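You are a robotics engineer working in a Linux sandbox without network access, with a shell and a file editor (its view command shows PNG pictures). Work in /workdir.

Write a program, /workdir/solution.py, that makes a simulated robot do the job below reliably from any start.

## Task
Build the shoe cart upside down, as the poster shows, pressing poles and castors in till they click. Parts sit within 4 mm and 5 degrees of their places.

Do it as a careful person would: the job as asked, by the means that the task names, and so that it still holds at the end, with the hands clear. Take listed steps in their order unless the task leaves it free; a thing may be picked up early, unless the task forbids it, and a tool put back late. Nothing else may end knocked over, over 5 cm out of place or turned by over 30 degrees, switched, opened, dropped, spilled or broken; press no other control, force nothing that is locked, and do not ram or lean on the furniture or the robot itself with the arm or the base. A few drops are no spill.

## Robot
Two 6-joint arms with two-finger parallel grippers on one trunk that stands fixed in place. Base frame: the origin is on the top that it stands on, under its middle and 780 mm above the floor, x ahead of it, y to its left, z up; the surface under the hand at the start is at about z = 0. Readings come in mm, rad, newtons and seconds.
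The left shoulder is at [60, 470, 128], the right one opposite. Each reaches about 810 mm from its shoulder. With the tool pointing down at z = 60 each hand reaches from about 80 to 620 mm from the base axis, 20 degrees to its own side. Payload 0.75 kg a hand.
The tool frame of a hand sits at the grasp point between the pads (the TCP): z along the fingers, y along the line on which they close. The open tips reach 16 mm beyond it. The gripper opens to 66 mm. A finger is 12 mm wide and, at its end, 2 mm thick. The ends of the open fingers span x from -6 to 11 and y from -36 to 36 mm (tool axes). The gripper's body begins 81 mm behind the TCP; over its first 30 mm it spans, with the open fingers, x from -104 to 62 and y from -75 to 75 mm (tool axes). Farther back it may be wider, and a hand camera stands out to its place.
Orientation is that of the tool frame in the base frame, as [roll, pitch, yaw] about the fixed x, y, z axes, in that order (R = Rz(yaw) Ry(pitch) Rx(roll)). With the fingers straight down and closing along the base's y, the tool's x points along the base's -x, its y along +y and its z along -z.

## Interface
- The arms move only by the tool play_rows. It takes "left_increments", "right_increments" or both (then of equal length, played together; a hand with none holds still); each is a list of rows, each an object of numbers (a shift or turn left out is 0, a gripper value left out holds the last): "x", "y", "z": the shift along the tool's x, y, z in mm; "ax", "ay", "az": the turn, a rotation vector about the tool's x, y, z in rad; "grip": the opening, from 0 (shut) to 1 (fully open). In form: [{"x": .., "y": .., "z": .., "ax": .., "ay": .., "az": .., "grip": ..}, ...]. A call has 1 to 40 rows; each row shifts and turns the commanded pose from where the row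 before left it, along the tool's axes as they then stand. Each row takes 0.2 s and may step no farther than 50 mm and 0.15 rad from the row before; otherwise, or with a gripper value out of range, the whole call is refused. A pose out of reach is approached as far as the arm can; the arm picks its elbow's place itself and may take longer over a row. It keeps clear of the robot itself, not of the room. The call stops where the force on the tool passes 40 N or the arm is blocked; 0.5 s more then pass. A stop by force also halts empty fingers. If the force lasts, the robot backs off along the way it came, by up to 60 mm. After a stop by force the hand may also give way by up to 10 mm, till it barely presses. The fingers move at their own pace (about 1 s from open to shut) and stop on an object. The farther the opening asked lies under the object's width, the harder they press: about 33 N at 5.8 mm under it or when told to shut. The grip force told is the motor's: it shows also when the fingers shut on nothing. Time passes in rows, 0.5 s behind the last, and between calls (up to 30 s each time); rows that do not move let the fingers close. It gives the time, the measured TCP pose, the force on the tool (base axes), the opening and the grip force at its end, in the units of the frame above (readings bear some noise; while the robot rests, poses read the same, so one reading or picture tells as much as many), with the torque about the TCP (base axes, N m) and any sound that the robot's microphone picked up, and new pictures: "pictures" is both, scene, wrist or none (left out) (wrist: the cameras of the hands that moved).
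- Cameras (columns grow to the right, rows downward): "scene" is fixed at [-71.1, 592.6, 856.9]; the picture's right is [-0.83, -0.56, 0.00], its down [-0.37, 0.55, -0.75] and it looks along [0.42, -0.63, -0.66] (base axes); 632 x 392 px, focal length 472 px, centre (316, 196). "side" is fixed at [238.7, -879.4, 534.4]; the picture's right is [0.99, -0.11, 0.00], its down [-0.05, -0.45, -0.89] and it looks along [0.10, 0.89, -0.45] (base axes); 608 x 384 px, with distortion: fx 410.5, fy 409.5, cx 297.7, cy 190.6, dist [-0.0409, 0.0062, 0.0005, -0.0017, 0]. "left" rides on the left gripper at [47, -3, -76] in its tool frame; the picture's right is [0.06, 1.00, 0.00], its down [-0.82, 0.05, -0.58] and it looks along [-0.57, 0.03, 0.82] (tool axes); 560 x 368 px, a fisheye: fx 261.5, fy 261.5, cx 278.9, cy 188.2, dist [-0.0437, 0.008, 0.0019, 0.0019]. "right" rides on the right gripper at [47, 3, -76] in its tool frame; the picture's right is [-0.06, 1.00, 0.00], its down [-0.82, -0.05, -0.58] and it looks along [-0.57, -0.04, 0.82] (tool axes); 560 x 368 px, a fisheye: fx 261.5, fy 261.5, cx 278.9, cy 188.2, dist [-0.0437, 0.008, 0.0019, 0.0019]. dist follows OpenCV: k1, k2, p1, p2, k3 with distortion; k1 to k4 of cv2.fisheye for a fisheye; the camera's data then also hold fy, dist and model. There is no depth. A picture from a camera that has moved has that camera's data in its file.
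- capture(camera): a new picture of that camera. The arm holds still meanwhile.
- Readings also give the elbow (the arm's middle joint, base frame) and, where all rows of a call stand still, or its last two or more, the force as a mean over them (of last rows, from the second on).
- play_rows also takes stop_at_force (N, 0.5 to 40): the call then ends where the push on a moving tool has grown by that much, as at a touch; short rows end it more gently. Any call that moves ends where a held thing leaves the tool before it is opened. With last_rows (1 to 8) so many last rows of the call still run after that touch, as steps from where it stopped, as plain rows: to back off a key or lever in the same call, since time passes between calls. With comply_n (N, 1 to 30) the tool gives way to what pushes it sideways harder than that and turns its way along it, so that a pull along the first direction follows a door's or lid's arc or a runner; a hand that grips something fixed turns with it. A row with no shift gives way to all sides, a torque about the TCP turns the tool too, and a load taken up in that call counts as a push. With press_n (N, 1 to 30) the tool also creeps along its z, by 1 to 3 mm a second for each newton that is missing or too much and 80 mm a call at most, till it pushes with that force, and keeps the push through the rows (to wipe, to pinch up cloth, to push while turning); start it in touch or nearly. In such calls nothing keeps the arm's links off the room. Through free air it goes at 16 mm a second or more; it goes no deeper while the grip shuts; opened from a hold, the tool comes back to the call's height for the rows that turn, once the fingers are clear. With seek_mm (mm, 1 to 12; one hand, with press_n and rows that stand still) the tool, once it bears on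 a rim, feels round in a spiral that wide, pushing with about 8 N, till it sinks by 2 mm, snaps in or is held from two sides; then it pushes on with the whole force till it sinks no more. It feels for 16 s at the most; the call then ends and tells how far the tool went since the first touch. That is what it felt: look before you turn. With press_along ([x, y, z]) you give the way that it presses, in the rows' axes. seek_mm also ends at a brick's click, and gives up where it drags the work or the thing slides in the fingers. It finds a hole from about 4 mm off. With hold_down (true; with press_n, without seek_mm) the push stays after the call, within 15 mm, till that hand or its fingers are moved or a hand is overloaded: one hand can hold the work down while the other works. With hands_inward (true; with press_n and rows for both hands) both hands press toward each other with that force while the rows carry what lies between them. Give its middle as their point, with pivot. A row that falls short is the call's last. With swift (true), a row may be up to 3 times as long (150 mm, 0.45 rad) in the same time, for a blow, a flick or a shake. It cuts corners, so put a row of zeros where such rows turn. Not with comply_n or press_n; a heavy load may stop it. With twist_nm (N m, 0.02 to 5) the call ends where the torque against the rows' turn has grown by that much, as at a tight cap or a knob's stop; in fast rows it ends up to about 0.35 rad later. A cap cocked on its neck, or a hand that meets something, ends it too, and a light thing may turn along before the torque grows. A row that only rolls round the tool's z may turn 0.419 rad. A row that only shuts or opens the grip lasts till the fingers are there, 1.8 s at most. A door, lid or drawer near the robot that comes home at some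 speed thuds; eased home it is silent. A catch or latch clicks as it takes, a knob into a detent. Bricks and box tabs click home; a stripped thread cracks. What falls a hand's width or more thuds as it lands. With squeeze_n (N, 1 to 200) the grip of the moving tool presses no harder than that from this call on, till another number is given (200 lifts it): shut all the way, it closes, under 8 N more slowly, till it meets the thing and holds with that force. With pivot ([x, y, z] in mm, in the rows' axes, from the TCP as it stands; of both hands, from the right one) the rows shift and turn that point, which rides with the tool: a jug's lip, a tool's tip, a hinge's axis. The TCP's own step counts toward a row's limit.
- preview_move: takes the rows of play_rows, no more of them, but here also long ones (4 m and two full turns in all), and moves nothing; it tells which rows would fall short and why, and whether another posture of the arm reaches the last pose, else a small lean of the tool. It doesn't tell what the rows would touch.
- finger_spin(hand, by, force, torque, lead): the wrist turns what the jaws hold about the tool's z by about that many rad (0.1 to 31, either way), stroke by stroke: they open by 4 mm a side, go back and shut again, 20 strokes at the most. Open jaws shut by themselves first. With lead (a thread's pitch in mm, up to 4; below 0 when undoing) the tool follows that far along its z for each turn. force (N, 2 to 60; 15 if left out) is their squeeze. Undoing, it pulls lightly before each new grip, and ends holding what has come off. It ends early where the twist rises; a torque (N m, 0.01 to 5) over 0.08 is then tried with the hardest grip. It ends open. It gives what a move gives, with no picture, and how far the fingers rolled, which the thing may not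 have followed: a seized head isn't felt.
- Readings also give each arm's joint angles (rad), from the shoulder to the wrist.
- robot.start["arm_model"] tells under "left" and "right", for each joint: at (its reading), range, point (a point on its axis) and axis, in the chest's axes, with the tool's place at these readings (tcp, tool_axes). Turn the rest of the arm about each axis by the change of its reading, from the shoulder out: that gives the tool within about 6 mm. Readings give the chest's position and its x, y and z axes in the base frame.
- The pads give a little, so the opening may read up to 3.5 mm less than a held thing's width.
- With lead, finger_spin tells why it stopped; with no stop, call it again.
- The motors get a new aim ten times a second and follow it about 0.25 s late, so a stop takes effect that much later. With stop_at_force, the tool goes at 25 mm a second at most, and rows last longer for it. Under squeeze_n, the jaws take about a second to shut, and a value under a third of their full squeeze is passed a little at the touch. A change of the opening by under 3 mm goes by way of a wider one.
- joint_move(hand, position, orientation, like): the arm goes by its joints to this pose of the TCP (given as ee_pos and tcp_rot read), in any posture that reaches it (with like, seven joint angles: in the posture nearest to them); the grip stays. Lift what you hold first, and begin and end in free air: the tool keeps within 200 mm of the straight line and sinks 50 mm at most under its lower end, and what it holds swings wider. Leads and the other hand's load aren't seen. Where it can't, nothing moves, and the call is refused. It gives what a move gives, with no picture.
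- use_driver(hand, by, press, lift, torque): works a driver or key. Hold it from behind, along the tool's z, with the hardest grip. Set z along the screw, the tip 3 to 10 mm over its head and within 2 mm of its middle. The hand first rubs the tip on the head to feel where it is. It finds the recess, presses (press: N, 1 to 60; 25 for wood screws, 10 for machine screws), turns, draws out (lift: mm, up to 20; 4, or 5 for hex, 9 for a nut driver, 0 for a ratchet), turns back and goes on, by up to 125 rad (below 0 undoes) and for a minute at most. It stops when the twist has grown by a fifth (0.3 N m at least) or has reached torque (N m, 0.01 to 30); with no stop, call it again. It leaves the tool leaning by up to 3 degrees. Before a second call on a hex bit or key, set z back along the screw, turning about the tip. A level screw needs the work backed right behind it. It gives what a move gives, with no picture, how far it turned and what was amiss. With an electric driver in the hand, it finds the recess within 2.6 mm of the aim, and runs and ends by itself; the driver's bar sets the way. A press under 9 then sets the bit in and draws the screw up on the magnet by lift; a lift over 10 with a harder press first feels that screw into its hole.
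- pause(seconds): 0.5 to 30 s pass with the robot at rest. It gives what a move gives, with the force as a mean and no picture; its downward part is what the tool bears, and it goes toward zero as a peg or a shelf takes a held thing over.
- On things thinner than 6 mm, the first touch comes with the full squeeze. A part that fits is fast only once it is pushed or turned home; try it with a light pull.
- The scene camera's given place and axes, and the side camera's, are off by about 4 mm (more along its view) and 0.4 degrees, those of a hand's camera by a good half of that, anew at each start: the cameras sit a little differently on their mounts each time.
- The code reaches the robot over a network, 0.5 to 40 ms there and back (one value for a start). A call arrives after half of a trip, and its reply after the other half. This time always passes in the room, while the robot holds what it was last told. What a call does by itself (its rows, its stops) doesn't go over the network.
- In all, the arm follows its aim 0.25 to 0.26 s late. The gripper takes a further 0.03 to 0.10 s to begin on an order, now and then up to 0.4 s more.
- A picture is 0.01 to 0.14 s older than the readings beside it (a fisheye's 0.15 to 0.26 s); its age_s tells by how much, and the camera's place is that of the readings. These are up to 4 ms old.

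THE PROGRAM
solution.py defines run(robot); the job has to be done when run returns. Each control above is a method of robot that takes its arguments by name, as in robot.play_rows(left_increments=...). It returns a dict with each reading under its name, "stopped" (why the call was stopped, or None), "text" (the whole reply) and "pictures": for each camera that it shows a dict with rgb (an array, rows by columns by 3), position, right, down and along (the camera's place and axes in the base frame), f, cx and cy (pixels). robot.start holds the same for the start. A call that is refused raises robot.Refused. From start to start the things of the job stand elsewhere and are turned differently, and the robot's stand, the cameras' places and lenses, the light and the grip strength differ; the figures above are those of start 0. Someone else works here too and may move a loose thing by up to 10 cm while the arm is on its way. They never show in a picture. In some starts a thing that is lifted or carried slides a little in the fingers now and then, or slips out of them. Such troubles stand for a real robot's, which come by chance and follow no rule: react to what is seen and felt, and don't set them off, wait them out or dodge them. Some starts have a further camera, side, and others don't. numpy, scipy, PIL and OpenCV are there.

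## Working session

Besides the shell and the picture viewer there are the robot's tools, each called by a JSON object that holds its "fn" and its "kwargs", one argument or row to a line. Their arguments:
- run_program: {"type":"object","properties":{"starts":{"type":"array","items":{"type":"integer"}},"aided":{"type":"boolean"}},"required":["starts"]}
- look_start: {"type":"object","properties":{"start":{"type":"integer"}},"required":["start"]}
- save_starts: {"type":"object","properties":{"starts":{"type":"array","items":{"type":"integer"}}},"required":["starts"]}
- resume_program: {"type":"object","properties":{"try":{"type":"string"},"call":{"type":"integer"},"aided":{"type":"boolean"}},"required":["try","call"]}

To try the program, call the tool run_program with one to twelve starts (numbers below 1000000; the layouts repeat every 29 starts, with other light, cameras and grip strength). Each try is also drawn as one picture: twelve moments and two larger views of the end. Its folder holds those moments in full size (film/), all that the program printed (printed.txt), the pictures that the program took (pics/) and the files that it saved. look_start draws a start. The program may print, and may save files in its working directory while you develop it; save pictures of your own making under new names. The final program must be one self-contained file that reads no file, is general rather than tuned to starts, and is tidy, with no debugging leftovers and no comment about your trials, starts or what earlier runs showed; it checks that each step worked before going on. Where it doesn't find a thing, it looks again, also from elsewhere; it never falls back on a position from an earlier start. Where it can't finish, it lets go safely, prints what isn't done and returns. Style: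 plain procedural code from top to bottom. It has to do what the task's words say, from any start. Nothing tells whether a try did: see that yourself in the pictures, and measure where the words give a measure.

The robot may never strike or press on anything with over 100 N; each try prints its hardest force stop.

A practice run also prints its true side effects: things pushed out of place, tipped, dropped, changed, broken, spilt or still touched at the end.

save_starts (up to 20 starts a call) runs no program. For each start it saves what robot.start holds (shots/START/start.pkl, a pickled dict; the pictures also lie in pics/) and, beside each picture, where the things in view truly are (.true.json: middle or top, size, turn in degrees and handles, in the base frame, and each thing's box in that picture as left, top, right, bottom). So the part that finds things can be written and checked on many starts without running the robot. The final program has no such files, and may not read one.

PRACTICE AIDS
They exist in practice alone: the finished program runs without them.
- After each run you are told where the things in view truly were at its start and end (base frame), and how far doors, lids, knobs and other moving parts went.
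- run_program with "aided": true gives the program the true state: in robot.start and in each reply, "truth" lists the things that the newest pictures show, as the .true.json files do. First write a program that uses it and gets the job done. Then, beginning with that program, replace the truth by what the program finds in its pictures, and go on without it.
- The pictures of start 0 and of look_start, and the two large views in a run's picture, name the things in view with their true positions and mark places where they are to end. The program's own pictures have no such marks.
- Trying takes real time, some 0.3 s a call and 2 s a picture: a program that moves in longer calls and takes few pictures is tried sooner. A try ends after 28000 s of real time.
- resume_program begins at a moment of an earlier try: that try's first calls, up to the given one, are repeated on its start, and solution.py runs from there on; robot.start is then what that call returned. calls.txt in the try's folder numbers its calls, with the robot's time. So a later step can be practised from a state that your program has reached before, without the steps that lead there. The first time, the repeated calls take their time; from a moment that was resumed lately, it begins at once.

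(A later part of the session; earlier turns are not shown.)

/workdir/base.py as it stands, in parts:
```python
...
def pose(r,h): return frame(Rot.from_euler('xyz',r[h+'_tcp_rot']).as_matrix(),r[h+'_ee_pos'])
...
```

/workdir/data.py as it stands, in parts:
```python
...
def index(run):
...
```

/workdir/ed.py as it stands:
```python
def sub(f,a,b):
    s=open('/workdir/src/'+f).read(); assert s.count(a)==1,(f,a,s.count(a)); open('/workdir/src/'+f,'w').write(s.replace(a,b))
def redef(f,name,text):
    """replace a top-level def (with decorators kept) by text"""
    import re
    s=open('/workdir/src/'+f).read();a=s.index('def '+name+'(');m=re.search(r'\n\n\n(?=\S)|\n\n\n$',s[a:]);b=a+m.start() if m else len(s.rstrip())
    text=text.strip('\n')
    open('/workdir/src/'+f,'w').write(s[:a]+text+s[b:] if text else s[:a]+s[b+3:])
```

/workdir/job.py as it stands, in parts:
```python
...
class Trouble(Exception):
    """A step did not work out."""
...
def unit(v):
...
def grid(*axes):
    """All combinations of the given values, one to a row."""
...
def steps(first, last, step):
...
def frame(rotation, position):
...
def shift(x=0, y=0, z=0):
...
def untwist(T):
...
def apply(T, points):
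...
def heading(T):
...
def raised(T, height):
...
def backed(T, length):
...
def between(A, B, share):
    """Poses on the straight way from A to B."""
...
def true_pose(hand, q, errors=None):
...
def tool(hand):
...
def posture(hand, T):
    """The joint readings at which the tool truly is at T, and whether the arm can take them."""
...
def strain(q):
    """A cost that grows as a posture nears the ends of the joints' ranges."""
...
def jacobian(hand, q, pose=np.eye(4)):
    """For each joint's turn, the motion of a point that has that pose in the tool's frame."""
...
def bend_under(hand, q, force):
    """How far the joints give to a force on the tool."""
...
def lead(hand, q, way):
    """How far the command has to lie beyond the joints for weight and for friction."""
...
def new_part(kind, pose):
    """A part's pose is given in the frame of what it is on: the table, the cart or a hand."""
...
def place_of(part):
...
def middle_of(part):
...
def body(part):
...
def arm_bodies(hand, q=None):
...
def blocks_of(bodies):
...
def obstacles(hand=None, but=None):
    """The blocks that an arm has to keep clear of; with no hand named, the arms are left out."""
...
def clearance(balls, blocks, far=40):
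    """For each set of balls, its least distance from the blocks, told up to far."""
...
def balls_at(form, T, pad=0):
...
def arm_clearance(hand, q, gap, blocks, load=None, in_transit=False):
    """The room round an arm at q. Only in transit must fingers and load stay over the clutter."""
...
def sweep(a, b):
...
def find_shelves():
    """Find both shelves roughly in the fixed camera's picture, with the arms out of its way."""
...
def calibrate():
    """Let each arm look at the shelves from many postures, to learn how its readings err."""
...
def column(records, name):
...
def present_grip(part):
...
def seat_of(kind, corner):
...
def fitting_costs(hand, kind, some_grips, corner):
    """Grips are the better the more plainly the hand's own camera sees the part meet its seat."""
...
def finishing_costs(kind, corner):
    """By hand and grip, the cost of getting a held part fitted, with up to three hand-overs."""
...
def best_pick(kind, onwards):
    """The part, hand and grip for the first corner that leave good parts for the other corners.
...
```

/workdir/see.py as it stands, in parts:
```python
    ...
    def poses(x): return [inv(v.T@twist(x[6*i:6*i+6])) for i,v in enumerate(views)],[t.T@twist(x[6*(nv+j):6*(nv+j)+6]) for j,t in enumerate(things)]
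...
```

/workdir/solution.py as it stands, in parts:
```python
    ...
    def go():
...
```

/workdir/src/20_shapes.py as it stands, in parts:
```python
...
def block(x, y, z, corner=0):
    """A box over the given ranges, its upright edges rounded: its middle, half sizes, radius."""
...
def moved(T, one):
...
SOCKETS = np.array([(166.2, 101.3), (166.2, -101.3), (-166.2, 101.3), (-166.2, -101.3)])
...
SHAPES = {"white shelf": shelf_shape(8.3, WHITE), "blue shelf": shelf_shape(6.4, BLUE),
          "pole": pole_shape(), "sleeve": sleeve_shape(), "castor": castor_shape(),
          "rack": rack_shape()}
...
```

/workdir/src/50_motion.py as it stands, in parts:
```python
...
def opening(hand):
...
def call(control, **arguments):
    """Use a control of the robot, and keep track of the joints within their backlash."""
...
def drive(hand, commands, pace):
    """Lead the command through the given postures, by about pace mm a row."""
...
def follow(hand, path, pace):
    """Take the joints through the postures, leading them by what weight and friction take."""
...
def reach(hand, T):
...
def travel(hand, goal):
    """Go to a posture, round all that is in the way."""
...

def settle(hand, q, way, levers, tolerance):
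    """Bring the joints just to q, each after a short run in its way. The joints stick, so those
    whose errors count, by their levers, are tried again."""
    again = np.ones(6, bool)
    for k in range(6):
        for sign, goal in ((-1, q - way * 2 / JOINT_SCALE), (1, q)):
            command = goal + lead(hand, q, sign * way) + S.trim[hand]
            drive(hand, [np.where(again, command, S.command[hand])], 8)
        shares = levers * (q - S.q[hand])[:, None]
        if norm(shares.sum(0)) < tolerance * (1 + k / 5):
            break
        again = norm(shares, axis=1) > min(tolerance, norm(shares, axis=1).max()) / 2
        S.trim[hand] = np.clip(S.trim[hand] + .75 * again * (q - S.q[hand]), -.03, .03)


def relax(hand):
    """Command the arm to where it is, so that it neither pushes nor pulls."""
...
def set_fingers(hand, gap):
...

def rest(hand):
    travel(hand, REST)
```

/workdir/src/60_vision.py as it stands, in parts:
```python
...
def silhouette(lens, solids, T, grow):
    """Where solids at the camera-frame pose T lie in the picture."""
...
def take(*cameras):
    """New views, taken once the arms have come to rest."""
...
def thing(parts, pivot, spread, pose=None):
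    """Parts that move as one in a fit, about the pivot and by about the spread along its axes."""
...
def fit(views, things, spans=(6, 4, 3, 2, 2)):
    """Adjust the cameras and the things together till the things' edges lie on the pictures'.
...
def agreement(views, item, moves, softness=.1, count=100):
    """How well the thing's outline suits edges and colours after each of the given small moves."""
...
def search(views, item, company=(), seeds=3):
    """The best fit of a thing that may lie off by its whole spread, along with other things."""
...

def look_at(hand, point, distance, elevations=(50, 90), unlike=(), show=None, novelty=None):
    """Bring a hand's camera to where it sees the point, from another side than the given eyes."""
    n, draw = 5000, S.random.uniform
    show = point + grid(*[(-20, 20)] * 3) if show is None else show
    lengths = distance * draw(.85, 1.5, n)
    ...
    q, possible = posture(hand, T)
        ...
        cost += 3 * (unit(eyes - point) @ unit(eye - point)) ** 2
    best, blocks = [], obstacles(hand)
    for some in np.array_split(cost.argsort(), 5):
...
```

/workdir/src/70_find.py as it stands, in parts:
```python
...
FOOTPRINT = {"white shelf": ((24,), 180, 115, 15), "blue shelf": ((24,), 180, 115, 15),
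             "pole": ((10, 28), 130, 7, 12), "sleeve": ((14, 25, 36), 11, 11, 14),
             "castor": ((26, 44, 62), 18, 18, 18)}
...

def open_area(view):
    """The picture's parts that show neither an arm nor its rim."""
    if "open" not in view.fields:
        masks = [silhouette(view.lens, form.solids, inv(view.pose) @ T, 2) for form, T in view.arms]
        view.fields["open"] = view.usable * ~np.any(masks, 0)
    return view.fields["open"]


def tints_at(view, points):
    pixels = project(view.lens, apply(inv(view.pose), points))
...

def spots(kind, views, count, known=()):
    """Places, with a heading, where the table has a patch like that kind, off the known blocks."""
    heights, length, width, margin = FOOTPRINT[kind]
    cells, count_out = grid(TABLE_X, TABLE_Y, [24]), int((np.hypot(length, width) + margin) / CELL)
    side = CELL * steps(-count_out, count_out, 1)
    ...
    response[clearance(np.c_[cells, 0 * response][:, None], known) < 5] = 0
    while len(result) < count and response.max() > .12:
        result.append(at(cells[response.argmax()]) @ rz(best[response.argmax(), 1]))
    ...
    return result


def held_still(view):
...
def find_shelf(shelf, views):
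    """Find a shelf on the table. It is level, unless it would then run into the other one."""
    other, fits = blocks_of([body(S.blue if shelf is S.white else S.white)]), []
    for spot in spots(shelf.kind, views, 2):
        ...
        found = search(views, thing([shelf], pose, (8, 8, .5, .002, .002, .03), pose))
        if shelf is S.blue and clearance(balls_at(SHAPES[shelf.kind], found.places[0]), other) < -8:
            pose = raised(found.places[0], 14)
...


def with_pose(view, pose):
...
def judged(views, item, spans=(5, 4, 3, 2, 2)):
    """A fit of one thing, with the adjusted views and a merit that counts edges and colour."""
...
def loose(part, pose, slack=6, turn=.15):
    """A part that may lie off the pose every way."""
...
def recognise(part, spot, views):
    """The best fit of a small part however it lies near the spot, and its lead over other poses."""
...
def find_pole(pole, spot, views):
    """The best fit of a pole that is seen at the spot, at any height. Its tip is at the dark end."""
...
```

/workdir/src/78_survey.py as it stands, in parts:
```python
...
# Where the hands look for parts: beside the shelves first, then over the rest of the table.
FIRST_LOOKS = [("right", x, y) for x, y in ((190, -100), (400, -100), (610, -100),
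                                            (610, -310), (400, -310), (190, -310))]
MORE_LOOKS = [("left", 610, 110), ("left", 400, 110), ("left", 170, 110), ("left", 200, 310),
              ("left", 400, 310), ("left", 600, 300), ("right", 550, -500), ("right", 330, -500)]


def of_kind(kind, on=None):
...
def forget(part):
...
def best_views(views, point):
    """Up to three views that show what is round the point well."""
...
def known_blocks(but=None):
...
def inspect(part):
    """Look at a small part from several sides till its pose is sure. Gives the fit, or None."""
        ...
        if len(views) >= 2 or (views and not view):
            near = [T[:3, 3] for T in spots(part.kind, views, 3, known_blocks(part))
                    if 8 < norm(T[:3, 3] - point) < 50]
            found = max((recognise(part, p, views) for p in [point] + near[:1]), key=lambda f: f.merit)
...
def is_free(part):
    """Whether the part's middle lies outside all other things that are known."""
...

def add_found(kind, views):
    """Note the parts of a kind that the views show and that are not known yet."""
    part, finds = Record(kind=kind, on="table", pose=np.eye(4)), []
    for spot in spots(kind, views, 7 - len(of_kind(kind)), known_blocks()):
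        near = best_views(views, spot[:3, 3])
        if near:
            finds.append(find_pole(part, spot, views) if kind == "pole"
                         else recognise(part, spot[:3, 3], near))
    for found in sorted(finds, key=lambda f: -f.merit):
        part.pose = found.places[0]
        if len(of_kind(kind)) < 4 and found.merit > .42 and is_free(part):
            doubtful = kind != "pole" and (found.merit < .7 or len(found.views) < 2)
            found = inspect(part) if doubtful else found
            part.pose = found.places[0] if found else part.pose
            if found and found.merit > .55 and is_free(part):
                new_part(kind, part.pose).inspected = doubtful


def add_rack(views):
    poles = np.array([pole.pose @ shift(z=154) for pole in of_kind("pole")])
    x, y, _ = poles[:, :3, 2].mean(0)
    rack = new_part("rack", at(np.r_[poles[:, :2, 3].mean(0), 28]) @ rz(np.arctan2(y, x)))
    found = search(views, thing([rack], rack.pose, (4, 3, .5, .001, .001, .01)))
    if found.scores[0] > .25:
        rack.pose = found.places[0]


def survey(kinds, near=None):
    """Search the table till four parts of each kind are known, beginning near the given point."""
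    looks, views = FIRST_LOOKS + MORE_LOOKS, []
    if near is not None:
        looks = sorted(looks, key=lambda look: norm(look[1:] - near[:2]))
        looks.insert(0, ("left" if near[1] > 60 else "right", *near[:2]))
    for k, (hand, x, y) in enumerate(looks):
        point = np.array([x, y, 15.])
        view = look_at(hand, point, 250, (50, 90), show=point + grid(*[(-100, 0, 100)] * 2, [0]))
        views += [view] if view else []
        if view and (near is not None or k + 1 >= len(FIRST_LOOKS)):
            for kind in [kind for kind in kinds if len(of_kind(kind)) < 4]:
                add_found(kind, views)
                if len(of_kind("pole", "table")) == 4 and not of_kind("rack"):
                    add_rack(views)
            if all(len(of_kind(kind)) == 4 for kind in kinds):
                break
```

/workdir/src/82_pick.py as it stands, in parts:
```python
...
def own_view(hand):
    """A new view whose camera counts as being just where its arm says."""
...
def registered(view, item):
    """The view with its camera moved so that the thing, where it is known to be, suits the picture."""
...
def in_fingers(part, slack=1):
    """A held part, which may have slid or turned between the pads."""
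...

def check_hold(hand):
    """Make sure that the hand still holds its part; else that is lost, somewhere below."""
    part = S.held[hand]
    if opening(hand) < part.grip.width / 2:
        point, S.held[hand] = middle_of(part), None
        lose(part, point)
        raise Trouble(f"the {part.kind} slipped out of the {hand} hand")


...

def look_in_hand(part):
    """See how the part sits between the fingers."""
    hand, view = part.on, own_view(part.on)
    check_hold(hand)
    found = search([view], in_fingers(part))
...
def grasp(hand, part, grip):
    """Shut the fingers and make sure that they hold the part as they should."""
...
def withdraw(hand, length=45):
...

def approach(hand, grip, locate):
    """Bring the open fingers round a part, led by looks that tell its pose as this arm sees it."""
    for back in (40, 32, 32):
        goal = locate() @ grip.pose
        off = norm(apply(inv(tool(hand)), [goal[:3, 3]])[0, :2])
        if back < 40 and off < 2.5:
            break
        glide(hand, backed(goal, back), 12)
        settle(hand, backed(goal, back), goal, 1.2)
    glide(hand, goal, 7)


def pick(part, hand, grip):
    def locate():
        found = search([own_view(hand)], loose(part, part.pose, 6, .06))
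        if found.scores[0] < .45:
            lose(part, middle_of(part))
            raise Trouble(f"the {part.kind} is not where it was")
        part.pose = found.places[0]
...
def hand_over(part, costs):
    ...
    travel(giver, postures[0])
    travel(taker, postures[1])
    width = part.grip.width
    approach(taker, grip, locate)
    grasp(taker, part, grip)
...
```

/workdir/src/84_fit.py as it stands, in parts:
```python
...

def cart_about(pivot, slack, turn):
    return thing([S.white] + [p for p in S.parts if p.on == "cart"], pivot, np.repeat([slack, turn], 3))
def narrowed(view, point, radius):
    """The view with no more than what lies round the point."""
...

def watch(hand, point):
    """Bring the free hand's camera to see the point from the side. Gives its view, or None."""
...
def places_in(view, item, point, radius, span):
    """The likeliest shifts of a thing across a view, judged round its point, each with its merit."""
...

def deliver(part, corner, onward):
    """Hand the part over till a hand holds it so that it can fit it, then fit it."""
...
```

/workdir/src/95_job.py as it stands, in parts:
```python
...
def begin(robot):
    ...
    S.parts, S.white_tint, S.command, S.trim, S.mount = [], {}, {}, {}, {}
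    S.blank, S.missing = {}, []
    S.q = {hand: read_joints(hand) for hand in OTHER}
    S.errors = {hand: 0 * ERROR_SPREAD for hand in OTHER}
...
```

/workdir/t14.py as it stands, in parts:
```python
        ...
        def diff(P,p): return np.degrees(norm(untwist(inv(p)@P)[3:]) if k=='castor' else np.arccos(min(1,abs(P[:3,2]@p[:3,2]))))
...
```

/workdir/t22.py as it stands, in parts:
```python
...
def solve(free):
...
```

```bash
cd /workdir; python3 - <<'E'
from ed import *
# ---------------- motion
redef('50_motion.py','glide','''
def straight_way(start, poses, pace):
    """Poses about pace apart on the straight ways from the start through the given ones."""
    way = [start]
    for T in np.reshape(poses, (-1, 4, 4)):
        count = int(norm(untwist(inv(way[-1]) @ T) * [1, 1, 1, 150, 150, 150]) / pace) + 1
        way += list(between(way[-1], T, np.arange(1, count + 1) / count))
    return np.array(way[1:])


def glide(hand, poses, pace):
    """Go straight to a tool pose, or through several."""
    way = reach(hand, straight_way(tool(hand), poses, pace))
    if np.abs(np.diff(np.vstack([S.q[hand], way]), axis=0)).max() > 1:
        raise Trouble(f"the {hand} wrist cannot turn that way")
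    follow(hand, way, 1.5 * pace)
''')
redef('50_motion.py','settle','''
def settle(hand, q, way, levers, tolerance):
    """Bring the joints just to q. They stick, so those whose errors count, by their levers,
    are tried again and again, each with a short run in its way."""
    tried = np.zeros(6, bool)
    for k in range(6):
        shares = levers * (q - S.q[hand])[:, None]
        if norm(shares.sum(0)) < tolerance * (1 + k / 5):
            break
        again = norm(shares, axis=1) > min(tolerance, norm(shares, axis=1).max()) / 2
        S.trim[hand] = np.clip(S.trim[hand] + .75 * (again & tried) * (q - S.q[hand]), -.03, .03)
        for sign, goal in ((-1, q - way * 2 / JOINT_SCALE), (1, q)):
            command = goal + lead(hand, q, sign * way) + S.trim[hand]
            drive(hand, [np.where(again, command, S.command[hand])], 8)
        tried |= again
''')
redef('50_motion.py','rest','''
def rest(hand):
    travel(hand, REST)
    if not S.held[hand] and opening(hand) < 60:
        set_fingers(hand, 66)
''')
# ---------------- looking
sub('60_vision.py','unlike=(), show=None, novelty=None):','unlike=(), show=None, novelty=None, avoid=()):')
sub('60_vision.py','best, blocks = [], obstacles(hand)','best, blocks = [], obstacles(hand) + blocks_of(avoid)')
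sub('60_vision.py','''from another side than the given eyes."""''','''from another side than the given eyes
    and clear of the bodies to avoid. Gives the view, or None."""''')
redef('70_find.py','open_area','''
def open_area(view):
    """The picture's parts that show neither its rim nor an arm nor what stands up from the cart."""
    if "open" not in view.fields:
        screens = view.arms + [body(p) for p in S.parts if p.on == "cart" and p is not S.blue]
        masks = [silhouette(view.lens, form.solids, inv(view.pose) @ T, 2) for form, T in screens]
        view.fields["open"] = view.usable * ~np.any(masks, 0)
    return view.fields["open"]
''')
sub('70_find.py','''def spots(kind, views, count, known=()):
    """Places, with a heading, where the table has a patch like that kind, off the known blocks."""
    heights, length, width, margin = FOOTPRINT[kind]
''','''def spots(kind, views, count, known=(), floor=0):
    """Places, with a heading, where the floor has a patch like that kind, off the known blocks.
    The floor is the table, or else the fitted blue shelf at the height given."""
    heights, length, width, margin = FOOTPRINT[kind]
    heights = floor + np.array(heights)
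''')
sub('70_find.py','''    while len(result) < count and response''','''    if floor:
        response[(np.abs(apply(inv(S.white.pose), cells)[:, :2]) > (180, 115)).any(1)] = 0
    while len(result) < count and response''')
sub('70_find.py','''    other, fits = blocks_of([body(S.blue if shelf is S.white else S.white)]), []''','''    other, fits = blocks_of([body(S.blue if shelf is S.white else S.white)]), []''')
sub('70_find.py','other) < -8:','other) < -6:')
# ---------------- survey
sub('78_survey.py','''            near = [T[:3, 3] for T in spots(part.kind, views, 3, known_blocks(part))
''','''            near = [T[:3, 3] for T in spots(part.kind, views, 3, known_blocks(part), TOP_DECK * (point[2] > 200))
''')
redef('78_survey.py','add_found','''
def add_found(kind, views):
    """Note the parts of a kind that the views show and that are not known yet."""
    part, finds = Record(kind=kind, on="table", pose=np.eye(4)), []
    for floor in (0, TOP_DECK) if S.blue.on == "cart" else (0,):
        for spot in spots(kind, views, 7 - len(of_kind(kind)), known_blocks(), floor):
            near = best_views(views, spot[:3, 3])
            if near:
                finds.append(find_pole(part, spot, views) if kind == "pole"
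                             else recognise(part, spot[:3, 3], near))
    for found in sorted(finds, key=lambda f: -f.merit):
        part.pose = found.places[0]
        if len(of_kind(kind)) < 4 and found.merit > (.65 if kind == "pole" else .42) and is_free(part):
            doubtful = kind != "pole" and (found.merit < .7 or len(found.views) < 2)
            found = inspect(part) if doubtful else found
            part.pose = found.places[0] if found else part.pose
            if found and is_free(part):
                new_part(kind, part.pose).inspected = doubtful
''')
redef('78_survey.py','add_rack','''
def add_rack(views):
    poles = np.array([p.pose @ shift(z=154) for p in of_kind("pole", "table")])
    x, y, _ = np.median(poles[:, :3, 2], 0)
    rack = new_part("rack", at(np.r_[np.median(poles[:, :2, 3], 0), 28]) @ rz(np.arctan2(y, x)))
    found = search(views, thing([rack], rack.pose, (4, 3, .5, .001, .001, .01)))
    if found.scores[0] > .25:
        rack.pose = found.places[0]
''')
redef('78_survey.py','survey','''
def survey(kinds, near=None):
    """Search till four parts of each kind are known, beginning near the given point."""
    looks, views = [np.array([x, y, 15.]) for x, y in FIRST_LOOKS + MORE_LOOKS], []
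    if near is not None:
        looks.sort(key=lambda point: norm(point[:2] - near[:2]))
        looks.insert(0, np.r_[near[:2], 15])
        if S.blue.on == "cart":
            looks.insert(1, middle_of(S.blue))
    for k, point in enumerate(looks):
        hand = "left" if point[1] > 60 else "right"
        if not S.held[OTHER[hand]]:
            rest(OTHER[hand])
        view = look_at(hand, point, 250, (50 if point[2] < 200 else 25, 90),
                       show=point + grid(*[(-100, 0, 100)] * 2, [0]))
        views += [view] if view else []
        if view and (near is not None or k + 1 >= len(FIRST_LOOKS)):
            for kind in [kind for kind in kinds if len(of_kind(kind)) < 4]:
                add_found(kind, views)
                if len(of_kind("pole", "table")) == 4 and not of_kind("rack"):
                    add_rack(views)
            if all(len(of_kind(kind)) == 4 for kind in kinds):
                break
''')
sub('78_survey.py','''FIRST_LOOKS = [("right", x, y) for x, y in ((190, -100), (400, -100), (610, -100),
                                            (610, -310), (400, -310), (190, -310))]
MORE_LOOKS = [("left", 610, 110), ("left", 400, 110), ("left", 170, 110), ("left", 200, 310),
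              ("left", 400, 310), ("left", 600, 300), ("right", 550, -500), ("right", 330, -500)]
''','''FIRST_LOOKS = [(190, -100), (400, -100), (610, -100), (610, -310), (400, -310), (190, -310)]
MORE_LOOKS = [(330, -250), (500, -200), (550, -500), (330, -500), (610, 110), (400, 110), (170, 110),
              (200, 310), (400, 310), (600, 300)]
TOP_DECK = 288  # the height of the fitted blue shelf's deck
''')
# ---------------- picking
redef('82_pick.py','check_hold','''
def check_hold(hand):
    """Make sure that the hand still holds its part; else that is lost, somewhere below."""
    part = S.held[hand]
    if opening(hand) < part.grip.width / 2:
        lose(part)
        raise Trouble(f"the {part.kind} slipped out of the {hand} hand")
''')
redef('82_pick.py','lose','''
def set_free(part, pose):
    """Note that the part is in no hand any more, and where it is now."""
    S.held = {hand: None if held is part else held for hand, held in S.held.items()}
    part.on, part.pose = "table", pose


def lose(part):
    """Note that the part has to be looked for, beginning where it last was."""
    S.last_seen[part.kind] = middle_of(part)
    set_free(part, place_of(part))
    if part is not S.blue:
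        forget(part)
''')
redef('82_pick.py','approach','''
def approach(hand, grip, locate):
    """Bring the open fingers round a part, led by looks that tell its pose as this arm sees it."""
    for back in (40, 32, 32):
        goal = locate() @ grip.pose
        off = norm(apply(inv(tool(hand)), [goal[:3, 3]])[0, :2])
        if back < 40 and off < 3.5:
            break
        glide(hand, backed(goal, back), 12)
        q, onward = reach(hand, backed(goal, np.array([back, back - 4])))
        settle(hand, q, np.where(onward > q, 1, -1), jacobian(hand, q), 1.5)
    glide(hand, goal, 7)
''')
sub('82_pick.py','            lose(part, middle_of(part))\n','            lose(part)\n')
sub('82_pick.py','''    def locate():
        look_in_hand(part)
        view, item''','''    def locate():
        view, item''')
sub('82_pick.py','''    travel(taker, postures[1])
    width = part.grip.width
''','''    look_in_hand(part)
    travel(taker, postures[1])
    width = part.grip.width
''')
s=open('src/82_pick.py').read()
s+='''def put_down(part):
    """Lay a held small part on a free place of the table."""
    hand, form, n = part.on, SHAPES[part.kind], 20000
    T = frame(Rotation.random(n, S.random).as_matrix(), S.random.uniform((120, -200, 0), (540, 400, 0), (n, 3)))
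    T = T[T[:, 2, 2] < -.3]
    balls = balls_at(form, T @ part.pose)
    T = raised(T, 3 - (balls[..., 2] - balls[..., 3]).min(1))
    q, possible = posture(hand, np.array([T, raised(T, 70), backed(T, 45)]))
    heights = (T @ part.pose @ shift(z=MIDDLE[part.kind]))[:, 2, 3]
    blocks = obstacles(hand)
    for k in np.where(possible.all(0), heights + 5 * strain(q[0]), np.inf).argsort()[:300]:
        if (possible[:, k].all() and clearance(balls_at(form, T[k] @ part.pose), blocks[1:]) > 15
                and arm_clearance(hand, q[:, k], opening(hand) + SPARE, blocks).min() > 2):
            travel(hand, q[1, k])
            glide(hand, T[k], 8)
            set_fingers(hand, part.grip.width + SPARE)
            lose(part)
            return withdraw(hand)
    raise Trouble(f"no place to lay the {part.kind} down")


'''
open('src/82_pick.py','w').write(s)
# ---------------- fitting
s=open('src/84_fit.py').read()
s=s[:s.index('def watch(')]+'''def places_in(view, item, point, radius):
    """The likeliest shifts of a thing across a view, judged round its point, each with its merit."""
    axes = np.linalg.svd([point - view.pose[:3, 3]])[2][1:]
    shifts, result = grid(*[steps(-24, 24, 1.2)] * 2) @ axes, []
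    doubts = (norm(shifts, axis=1) / 70) ** 2
    merits = agreement([narrowed(view, point, radius)], item, at(shifts), 1.2) - doubts
    for _ in range(4):
        k = merits.argmax()
        merits[norm(shifts - shifts[k], axis=1) < 4] = -np.inf
        found = judged([narrowed(view, point + shifts[k], radius)],
                       with_pose(item, at(shifts[k]) @ item.pose), (3, 2, 2))
        result.append((found.poses[0, :3, 3] - point, found.merit - doubts[k]))
    return result


def offset_between(views, ends, rims):
    """Where an end lies from a rim, given where each view shows them; and how far the views disagree."""
    rays = unit(ends - column(views, "pose")[:, :3, 3])
    across = np.eye(3) - rays[:, None] * rays[..., None]
    seen = np.einsum("nij,nj->ni", across, ends - rims)
    offset = np.linalg.solve(across.sum(0) + 1e-6 * np.eye(3), seen.sum(0))
    return offset, norm(across @ offset - seen)


def sight(part, corner, own, side):
    """Measure a held part, and give its seat in the same arm's frame.

    Its own hand's view and one from the side each tell how the part's end and the seat's rim
    lie to each other across that view, which no error of the camera's place spoils.
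    """
    hand, views = part.on, [held_still(own), held_still(side)]
    check_hold(hand)
    part.pose = inv(tool(hand)) @ search(views[:1], in_fingers(part)).places[0]
    seat = seat_of(part.kind, corner)
    end, rim = place_of(part)[:3, 3], (seat @ shift(z=ENTRY[part.kind]))[:3, 3]
    held, cart = thing([part], place_of(part), np.repeat([2, .01], 3)), cart_about(at(rim), 2, .005)
    choices = []
    for picks in product(places_in(views[1], held, end, 60), *[places_in(v, cart, rim, 32) for v in views]):
        shifts = np.array([np.zeros(3)] + [move for move, _ in picks]).reshape(2, 2, 3)
        offset, doubt = offset_between(views, end + shifts[0], rim + shifts[1])
        choices.append((sum(merit for _, merit in picks) - (doubt / 8) ** 2, shifts[0, 1], offset))
    _, side_error, offset = max(choices, key=lambda choice: choice[0])
    side, cart = with_pose(side, at(-side_error) @ side.pose), with_pose(cart, at(end - offset))
    views[1] = held_still(side)
    fits = [fit([narrowed(view, end - offset / 2, 22 + norm(offset) / 2)], [held, cart], (3, 2, 2))
            for view in views]
    offset, doubt = offset_between(views, *column(fits, "poses")[..., :3, 3].transpose(1, 0, 2))
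    if column(fits, "scores").mean(0).min() < .25 or doubt > 4:
        raise Trouble(f"the {part.kind} or its seat is not seen")
    part.pose = inv(tool(hand)) @ fit([views[0], side], [in_fingers(part, .7)], (4, 3, 2, 2)).places[0]
    return at(place_of(part)[:3, 3] - offset - rim) @ seat


def home_for(part, seat):
    """The tool pose at which the held part would sit on the seat, turned as little as may be."""
    R = inv(seat) @ place_of(part)
    spin = np.arctan2(R[1, 0] - R[0, 1], R[0, 0] + R[1, 1])
    return seat @ rz(np.pi * round(spin / np.pi) if part is S.blue else spin) @ inv(part.pose)


def height_over(seat, part):
    return (inv(seat) @ place_of(part))[2, 3]


def poise(part, seat):
    """Bring the part over its seat's rim so that a turn of the shoulder alone takes it in,
    for a joint that stays as it is makes no new error."""
    hand, mouth = part.on, seat @ shift(z=ENTRY[part.kind])
    q = S.q[hand].copy()
    for _ in range(4):
        miss = (mouth - true_pose(hand, q) @ part.pose)[:3, 3]
        q[:3] += np.linalg.lstsq(jacobian(hand, q, part.pose)[:3].T, miss, rcond=.02)[0]
    off = inv(mouth) @ true_pose(hand, q) @ part.pose
    if part is S.blue or norm(off[:2, 2]) > 1.5 * DEG or norm(off[:3, 3]) > .1 or not np.all((q > LOW) & (q < HIGH)):
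        q = reach(hand, home_for(part, mouth))
    ends = SOCKETS if part is S.blue else [(0, 0)]
    moves = np.array([jacobian(hand, q, part.pose @ shift(x, y)) for x, y in ends])
    falls = moves[:, 1:2]
    levers = moves - falls * moves[..., 2:] / falls[..., 2:] + moves * [0, 0, .25]
    q[1] -= HOVER / np.abs(falls[..., 2]).min()
    if sweep(q, S.q[hand]) > 12:
        follow(hand, [q], 8)
    settle(hand, q, np.where(moves[..., 2].mean(0) > 1, -1, 1), np.hstack(levers) / len(ends) ** .5, .6)


def press(part, seat):
    """Lead the part down onto its seat, pushing harder as it is held up, though only lightly
    while it is still on the rim. Gives how far it has stayed over the seat."""
    hand, entry, clicks = part.on, ENTRY[part.kind], S.clicks
    for beyond in (3.5, 6.5):
        q = S.q[hand].copy()
        q[1] -= (height_over(seat, part) - entry + beyond) / jacobian(hand, q, part.pose)[1, 2]
        command = q + lead(hand, q, 1) + S.trim[hand]
        drive(hand, [np.where(np.arange(6) == 1, command, S.command[hand])], 3)
        if height_over(seat, part) < entry - 2:
            break
    q, down = S.q[hand], -seat[:3, 2]
    home = home_for(part, seat)
    way = np.where(reach(hand, at(3 * down) @ tool(hand)) > reach(hand, tool(hand)), 1, -1)
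    step = np.clip(down @ jacobian(hand, q).T @ bend_under(hand, q, 5 * down), 2.5, 5)
    push, height = 0, height_over(seat, part)
    for _ in range(36):
        q = reach(hand, at(-down * (height - step)) @ home)
        drive(hand, [q + lead(hand, q, way) + S.trim[hand] + bend_under(hand, q, push * down)], 4)
        last, height = height, height_over(seat, part)
        push += 4 * (last - height < step / 3)
        limit = min(PUSH[part.kind], 8) if height > entry - 4 else PUSH[part.kind]
        if S.clicks > clicks or push > limit or (part.kind not in CLICKING and height < 1):
            break
    relax(hand)
    return height


def bring_home(part, measure, is_home):
    """Line the part up by measures of its seat and press it home, as often as it takes. Gives the seat."""
    hand, entry, clicks = part.on, ENTRY[part.kind], S.clicks
    for aside in ((0, 0), (0, 0), (1.2, 0), (-.8, 1), (-.8, -1), (0, 0)):
        for _ in range(4):
            seat, before = measure(), place_of(part)
            poise(part, seat @ shift(*aside))
            if norm((place_of(part) - before)[:3, 3]) < 6:
                break
        try:
            height = press(part, seat @ shift(*aside))
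        except Trouble as trouble:
            print(trouble)
            height = height_over(seat, part)
        if S.clicks > clicks if part.kind in CLICKING else is_home(height):
            return seat
        check_hold(hand)
        glide(hand, raised(tool(hand), entry + HOVER + 2 - height), 6)
    raise Trouble(f"the {part.kind} does not go home")


def let_go(part, pose):
    """Release a part that now has that pose in the cart."""
    hand = part.on
    set_fingers(hand, part.grip.width + SPARE)
    part.on, part.pose, S.held[hand] = "cart", pose, None
    withdraw(hand)


def swept(part, home):
    """The bodies that an arm and its part will pass through on the way home and back."""
    postures = reach(part.on, np.array([home, backed(home, 45), raised(home, ENTRY[part.kind])]))
    return [b for q in postures for b in arm_bodies(part.on, q)] + [(SHAPES[part.kind], home @ part.pose)]


def follow_cart(corner, seat):
    """Move the cart's model part of the way to where that corner has been found."""
    arm, error = np.r_[SOCKETS[corner], 0], (inv(S.white.pose) @ seat)[:2, 3] - SOCKETS[corner]
    turned = np.cross(arm, np.r_[error, 0])[2] / (arm @ arm)
    S.white.pose = S.white.pose @ shift(*.3 * error) @ rz(.25 * turned)


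def is_seen(part, view):
    """Whether the view shows the part where it is taken to be."""
    view = registered(view, cart_about(at(middle_of(part)), 7, .01))[0]
    return judged([held_still(view)], loose(part, place_of(part), 1.5, .02), (3, 2, 2)).merit > .4


def insert(part, corner):
    """Fit the held part at its corner while the other hand watches, and let go of it."""
    hand, kind, watcher = part.on, part.kind, OTHER[part.on]
    turned = FITTING[kind][fitting_costs(hand, kind, [present_grip(part)], corner).argmin()]
    home = seat_of(kind, corner) @ turned @ inv(part.pose)
    if turned[2, 2] < 0:
        part.pose = part.pose @ END_OVER_END
    rest(watcher)
    travel(hand, reach(hand, raised(home, ENTRY[kind] + 28)))
    point, eye = (seat_of(kind, corner) @ shift(z=ENTRY[kind] + 8))[:3, 3], (tool(hand) @ S.mount[hand])[:3, 3]
    views = (look_at(watcher, point, distance, (8, 55), [eye], avoid=swept(part, home)) for distance in (130, 200, 300))
    fresh = [next((view for view in views if view), None)]
    if not fresh[0]:
        raise Trouble(f"the {kind}'s seat cannot be watched")

    def measure():
        return sight(part, corner, *(take(hand) + [fresh.pop()] if fresh else take(hand, watcher)))

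    seat = bring_home(part, measure, lambda height: height < 7)
    let_go(part, shift(*SOCKETS[corner], SEAT[kind]) @ inv(seat) @ home_for(part, seat) @ part.pose)
    follow_cart(corner, seat)
    if kind not in CLICKING and not is_seen(part, take(watcher)[0]):
        lose(part)
        raise Trouble(f"the {kind} has not stayed on its pole")


'''+s[s.index('def deliver('):]
s=s.replace('''def cart_about(''','''CLICKING = ("pole", "castor")
PUSH = {"pole": 26, "blue shelf": 8, "sleeve": 6, "castor": 30}  # N, the most that is used
HOVER = 8  # how far over the rim a part is lined up


def cart_about(''',1)
open('src/84_fit.py','w').write(s)

open('src/86_shelf.py','w').write('''# ---------------------------------------------------------------- the blue shelf

# Lying flat, the shelf offers only its low rim, and that grip cannot bear it level. So the left hand
# tips it up by the rim, leans it on the left poles, and then takes it across its thickness.
PINCH = Record(pose=shift(0, -106.5, 16.5) @ rx(12 * DEG) @ ry(np.pi) @ shift(-3.4, 0, -17), width=18, firm=False)
EDGE_GRIPS = [Record(pose=shift(z=12) @ rz(-slant) @ shift(y=-101 / np.cos(slant)) @ rx(-90 * DEG) @ rz(flip) @ shift(-3),
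                     width=24, firm=True, slant=slant)
              for slant in steps(0, 24, 8) * DEG for flip in (0, np.pi)]
STEEP, LEANING = 72.5 * DEG, 70 * DEG


def tipped(flat, angle):
    """A shelf's pose once it is tipped up about its left lower edge."""
    return flat @ shift(y=115) @ rx(-angle) @ shift(y=-115)


def laid_flat(pose):
    """The level pose from which a shelf is tipped to about that pose."""
    return at((pose @ shift(y=115))[:3, 3] * [1, 1, 0]) @ rz(heading(pose)) @ shift(y=-115)


def tilt_of(pose):
    return np.arccos(min(pose[2, 2], 1))


def find_again(shelf):
    """Look for a shelf on the table, from one place after another."""
    for hand, aside in (("left", 0), ("right", -80), ("left", 80), ("left", -80)):
        point = np.r_[middle_of(shelf)[:2] + [0, aside], 20]
        view = None if S.held[hand] else look_at(hand, point, 330, (40, 85), show=point + grid((-200, 200), (-130, 130), [0]))
        if view and find_shelf(shelf, [held_still(view)]):
            return
    raise Trouble(f"the {shelf.kind} is not found")


def take_shelf(grip, gap):
    """Take the blue shelf with the left hand, and note how the cart stands to it."""
    def locate():
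        view, pivot = own_view("left"), S.blue.pose @ at(grip.pose[:3, 3])
        found = search([view], thing([S.blue], pivot, (6, 6, 5, .02, .01, .015)))
        if found.scores[0] < .35:
            lose(S.blue)
            raise Trouble("the blue shelf is not where it was")
        S.blue.pose = found.places[0]
        cart = search([view], Record(**{**vars(cart_about(S.white.pose, 0, 0)), "spread": np.array([5, 5, 2, .002, .002, .01])}))
        if cart.scores[0] > .45 and cart.tally[0, 0, 0] > 40:
            S.white.pose = cart.places[0]
        return S.blue.pose @ shift(z=2 if grip.firm else -1)

    rest("right")
    set_fingers("left", gap)
    travel("left", reach("left", backed(S.blue.pose @ grip.pose, 60)))
    approach("left", grip, locate)
    grasp("left", S.blue, grip)


def move_by_rim(target, angle):
    """Tip the blue shelf up, carry it to the level pose that target() gives, tip it back to the
    angle and let go."""
    take_shelf(PINCH, 29)
    start, flat = tilt_of(S.blue.pose @ PINCH.pose), target()
    origin = laid_flat(place_of(S.blue))
    start = tilt_of(place_of(S.blue))
    glide("left", tipped(origin, np.linspace(start + 6 * DEG, STEEP, 12)) @ PINCH.pose, 9)
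    check_hold("left")
    glide("left", [raised(tipped(T, STEEP), 12) @ PINCH.pose for T in (origin, flat @ shift(y=10))], 10)
    glide("left", raised(tipped(flat, np.linspace(STEEP, angle, 12 if angle < LEANING else 1)), -3) @ PINCH.pose, 7)
    check_hold("left")
    set_fingers("left", 32)
    set_free(S.blue, tipped(flat, min(angle, LEANING)))
    withdraw("left", 60)


def uncover_white():
    """Where the blue shelf lies on the white one, lay it beside that."""
    if clearance(balls_at(SHAPES["blue shelf"], S.blue.pose), [moved(S.white.pose, block((-178, 178), (-113, 113), (0, 90), 13))]) < 0:
        move_by_rim(lambda: laid_flat(S.white.pose) @ shift(-15, 252), 0)


def leaning_place():
    """The level pose from which the blue shelf, tipped up, leans on the left poles."""
    touch = (S.white.pose @ shift(0, SOCKETS[0, 1] + 8, 230 * np.sin(LEANING)))[:3, 3]
    return at(touch * [1, 1, 0]) @ rz(heading(S.white.pose)) @ shift(y=230 * np.cos(LEANING) - 115)


def shelf_seat():
    return S.white.pose @ shift(z=SEAT["blue shelf"])


def turning_way(grip, start, sense):
    """Tool poses that lift the leaning shelf, turn it round as it hangs and swing it level over the poles."""
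    station = laid_flat(S.white.pose) @ shift(0, 375)
    station[0, 3] = min(station[0, 3], 340)
    hanging = rx(-90 * DEG) @ rz(grip.slant) @ frame(grip.pose[:3, :3], np.zeros(3))
    turned = rz(np.pi) @ hanging
    return np.array([shift(0, 25, 30) @ start, station @ shift(0, -80, 350) @ hanging,
                     *station @ shift(z=350) @ rz(sense * np.array([60, 120, 180]) * DEG) @ hanging,
                     *station @ shift(z=np.array([355, 368])) @ rx(np.array([-45, -90]) * DEG) @ turned,
                     raised(shelf_seat(), ENTRY["blue shelf"] + 40) @ rz(np.pi) @ grip.pose])


def plan_turning():
    """The grip on the leaning shelf's upper edge, and the sense of the turn, that suit the arm best."""
    plans, blocks = [], obstacles("left", S.blue)
    for grip, sense in product(EDGE_GRIPS, (1, -1)):
        start = S.blue.pose @ grip.pose
        home = shelf_seat() @ rz(np.pi) @ grip.pose
        way = straight_way(backed(start, 66), [start, *turning_way(grip, start, sense), home, backed(home, 45)], 25)
        q, possible = posture("left", way)
        if possible.all() and np.abs(np.diff(q, axis=0)).max() < .7 and arm_clearance("left", q, 46, blocks).min() > 8:
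            plans.append((strain(q).max() + 2 * grip.slant, grip, sense))
    if not plans:
        raise Trouble("no way to turn the blue shelf")
    return min(plans, key=lambda plan: plan[0])[1:]


def shelf_in_cart(views):
    """The blue shelf's pose in the cart, as views of both show it."""
    cart = cart_about(shelf_seat(), 8, .02)
    views = [Record(**{**vars(registered(view, cart)[0]), "spread": view.spread}) for view in views]
    shelf = thing([S.blue], place_of(S.blue) @ at(S.blue.grip.pose[:3, 3]), (6, 6, 6, .04, .015, .03))
    found = search(views, shelf, [cart_about(shelf_seat(), 1e-3, 1e-6)], seeds=5)
    if found.scores.min() < .3:
        raise Trouble("the blue shelf or the poles are not seen")
    return inv(found.places[1]) @ found.places[0]


def highest_corner(pose):
    return apply(pose, np.c_[SOCKETS, np.zeros(4)])[:, 2].max() - SEAT["blue shelf"]


def lower_shelf():
    """Lower the level shelf onto the poles' tips while the right hand watches, and let go."""
    point = (shelf_seat() @ shift(0, -70, 55))[:3, 3]
    show = apply(shelf_seat(), grid((-175, 175), (-105, 105), (20, 80)))
    avoid, eyes = swept(S.blue, home_for(S.blue, shelf_seat())), []

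    def measure():
        views = take("right") if eyes else []
        for _ in range(4):
            if len(views) < 2:
                view = look_at("right", point, 240, (-15, 35), [v.pose[:3, 3] for v in views], show, avoid=avoid)
                views += [view] if view else []
        check_hold("left")
        if len(views) < 2:
            raise Trouble("the blue shelf cannot be watched")
        eyes.append(views[-1].pose)
        seen = S.white.pose @ shelf_in_cart(views)
        error = at((tool("left") - seen @ S.blue.grip.pose)[:3, 3])
        S.blue.pose = inv(tool("left")) @ error @ seen
        return error @ shelf_seat()

    bring_home(S.blue, measure, lambda height: height < 20 and highest_corner(shelf_in_cart(take("right"))) < 25)
    let_go(S.blue, shift(z=SEAT["blue shelf"]) @ rz(np.pi))
    if highest_corner(shelf_in_cart(take("right"))) > 4:
        print("the blue shelf is not quite down")


def fit_blue_shelf():
    """Get the blue shelf onto the poles, from wherever it is."""
    if S.blue.on == "left" and not S.blue.grip.firm:
        flat, tilt = laid_flat(place_of(S.blue)), tilt_of(place_of(S.blue))
        glide("left", tipped(flat, np.linspace(tilt, 0, 12)) @ PINCH.pose, 7)
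        set_fingers("left", 32)
        set_free(S.blue, flat)
        withdraw("left", 60)
    if S.last_seen.pop("blue shelf", None) is not None:
        find_again(S.blue)
    if S.blue.on == "table":
        if tilt_of(S.blue.pose) < 45 * DEG:
            move_by_rim(leaning_place, STEEP)
        grip, sense = plan_turning()
        take_shelf(grip, 46)
        glide("left", turning_way(grip, tool("left"), sense), 12)
        check_hold("left")
    if S.blue.on == "left":
        lower_shelf()


''')
sub('86_shelf.py','''    start, flat = tilt_of(S.blue.pose @ PINCH.pose), target()
    origin = laid_flat(place_of(S.blue))
    start = tilt_of(place_of(S.blue))
''','''    origin, start, flat = laid_flat(place_of(S.blue)), tilt_of(place_of(S.blue)), target()
''')
sub('95_job.py','    S.blank, S.missing = {}, []\n','    S.lenses, S.last_seen = robot.start["pictures"], {}\n')
s=open('src/95_job.py').read().rstrip()+'''


def recover():
    """After a trouble, note what has slipped out of the hands, and lift them clear."""
    call("pause", seconds=1)
    for hand in OTHER:
        try:
            if S.held[hand]:
                check_hold(hand)
        except Trouble as trouble:
            print(trouble)


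def persist(attempts, step, *arguments):
    """Try a step till it works."""
    for _ in range(attempts):
        try:
            return step(*arguments)
        except Trouble as trouble:
            print("trying again:", trouble)
            recover()
    raise Trouble(f"{step.__name__} did not work in {attempts} attempts")


def find_parts(kind):
    """Make sure that the parts of a kind that are still to be fitted are known well enough to pick."""
    for _ in range(3):
        if len(of_kind(kind)) < 4:
            survey([kind], S.last_seen.pop(kind, None))
        for part in [p for p in of_kind(kind, "table") if kind == "castor" and not p.inspected]:
            found = inspect(part)
            if found:
                part.pose, part.inspected = found.places[0], True
            else:
                lose(part)
        if kind not in S.last_seen:
            break


def fit_next(kind, corners):
    """Fit a part of that kind at the first of the corners that are still open."""
    part = S.held["left"] or S.held["right"]
    if part:
        part.misses += 1
        if part.misses % 3 == 0:
            put_down(part)
            part = None
    if not part:
        find_parts(kind)
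    onwards = [finishing_costs(kind, corner) for corner in corners]
    if not part:
        part, hand, grip = best_pick(kind, onwards)
        pick(part, hand, grip)
    deliver(part, corners[0], onwards[0])


def fit_four(kind):
    """The far corners come first, as parts at the near ones would be in the way."""
    corners = [0, 1, 2, 3]
    for k in range(4):
        persist(8, fit_next, kind, corners[k:])


def prepare():
    find_shelves()
    calibrate()
    survey(("pole", "castor", "sleeve"))
    S.clutter_height = 45


def finish():
    """Lay down what is still held, and take the hands away."""
    for hand in OTHER:
        try:
            if S.held[hand]:
                put_down(S.held[hand])
            rest(hand)
        except Trouble as trouble:
            print(trouble)


def run(robot):
    begin(robot)
    stages = [("finding the parts", prepare), ("clearing the white shelf", lambda: persist(3, uncover_white)),
              ("the poles", lambda: fit_four("pole")), ("the blue shelf", lambda: persist(6, fit_blue_shelf)),
              ("the sleeves", lambda: fit_four("sleeve")), ("the castors", lambda: fit_four("castor"))]
    try:
        while stages:
            stages[0][1]()
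            stages.pop(0)
        print("the cart is built")
    except Trouble as trouble:
        print(f"giving up ({trouble}); not done:", ", ".join(name for name, _ in stages))
    finish()
'''
open('src/95_job.py','w').write(s)
E
grep -n "SOCKETS = " src/20_shapes.py; cat t27.py | head -40; python3 -c "import build,job"
```

```text
124:SOCKETS = np.array([(166.2, 101.3), (166.2, -101.3), (-166.2, 101.3), (-166.2, -101.3)])
from data import *
import t21,sys
def cart(kind):
    S.blue.on='cart';S.blue.pose=shift(z=268)
    for k in ('pole','sleeve'):
        if k==kind: break
        for p,c in zip(of_kind(k),range(4)): p.on='cart';p.pose=shift(*SOCKETS[c],SEAT[k])
def describe(g): 
    c=(g.pose@shift(x=3))[:3,3];return 'w%d at%s z%s'%(g.width,c.round(),g.pose[:3,2].round(1))
if __name__=='__main__':
  print({k:len(v) for k,v in GRIPS.items()},len(finger_shape(30).balls),len(PALM.balls))
  for k in GRIPS:
    t=time.time();M=taking_table(k);print(k,time.time()-t,np.isfinite(M).mean(),np.isfinite(M).any(1).mean(),M.min())
  for run in RUNS[:5]:
    sv,close,T=index(run);TP=t21.true_parts(run,T);load(run,6);bl=S.blank['left'];v=load(run,sv[0]);S.blank['left']=bl
    for k,p,c,m in TP:
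        if 'shelf' not in k: new_part(k,p)
    poles=np.array([pole.pose @ shift(z=154) for pole in of_kind("pole")]);x,y,_=poles[:, :3, 2].mean(0);new_part("rack", at(np.r_[poles[:, :2, 3].mean(0), 28]) @ rz(np.arctan2(y, x)))
    print(run,S.white.pose[:2,3].round())
    for kind in GRIPS:
        if kind!='pole': cart(kind)
        for corner in (0,2,1,3):
            t=time.time();on=finishing_costs(kind,corner);direct={h:fitting_costs(h,kind,GRIPS[kind],corner).min(1) for h in OTHER}
            try: part,hand,g=best_pick(kind,on)
            except Trouble as e: print('  ',kind,corner,e,[(middle_of(p).round(),p.pose[2,:3].round(2)) for p in of_kind(kind,'table')]);continue
            i=[x is g for x in GRIPS[kind]].index(True)
            print('  ',kind,corner,hand,middle_of(part).round(),part.pose[2,:3].round(1),describe(g),'pick %.1f on %.1f direct %.1f  %.1fs'%(picking_costs(hand,part)[i,0],on[hand][i],direct[hand][i],time.time()-t))
            part.on='cart';part.pose=shift(*SOCKETS[corner],SEAT[kind])
```

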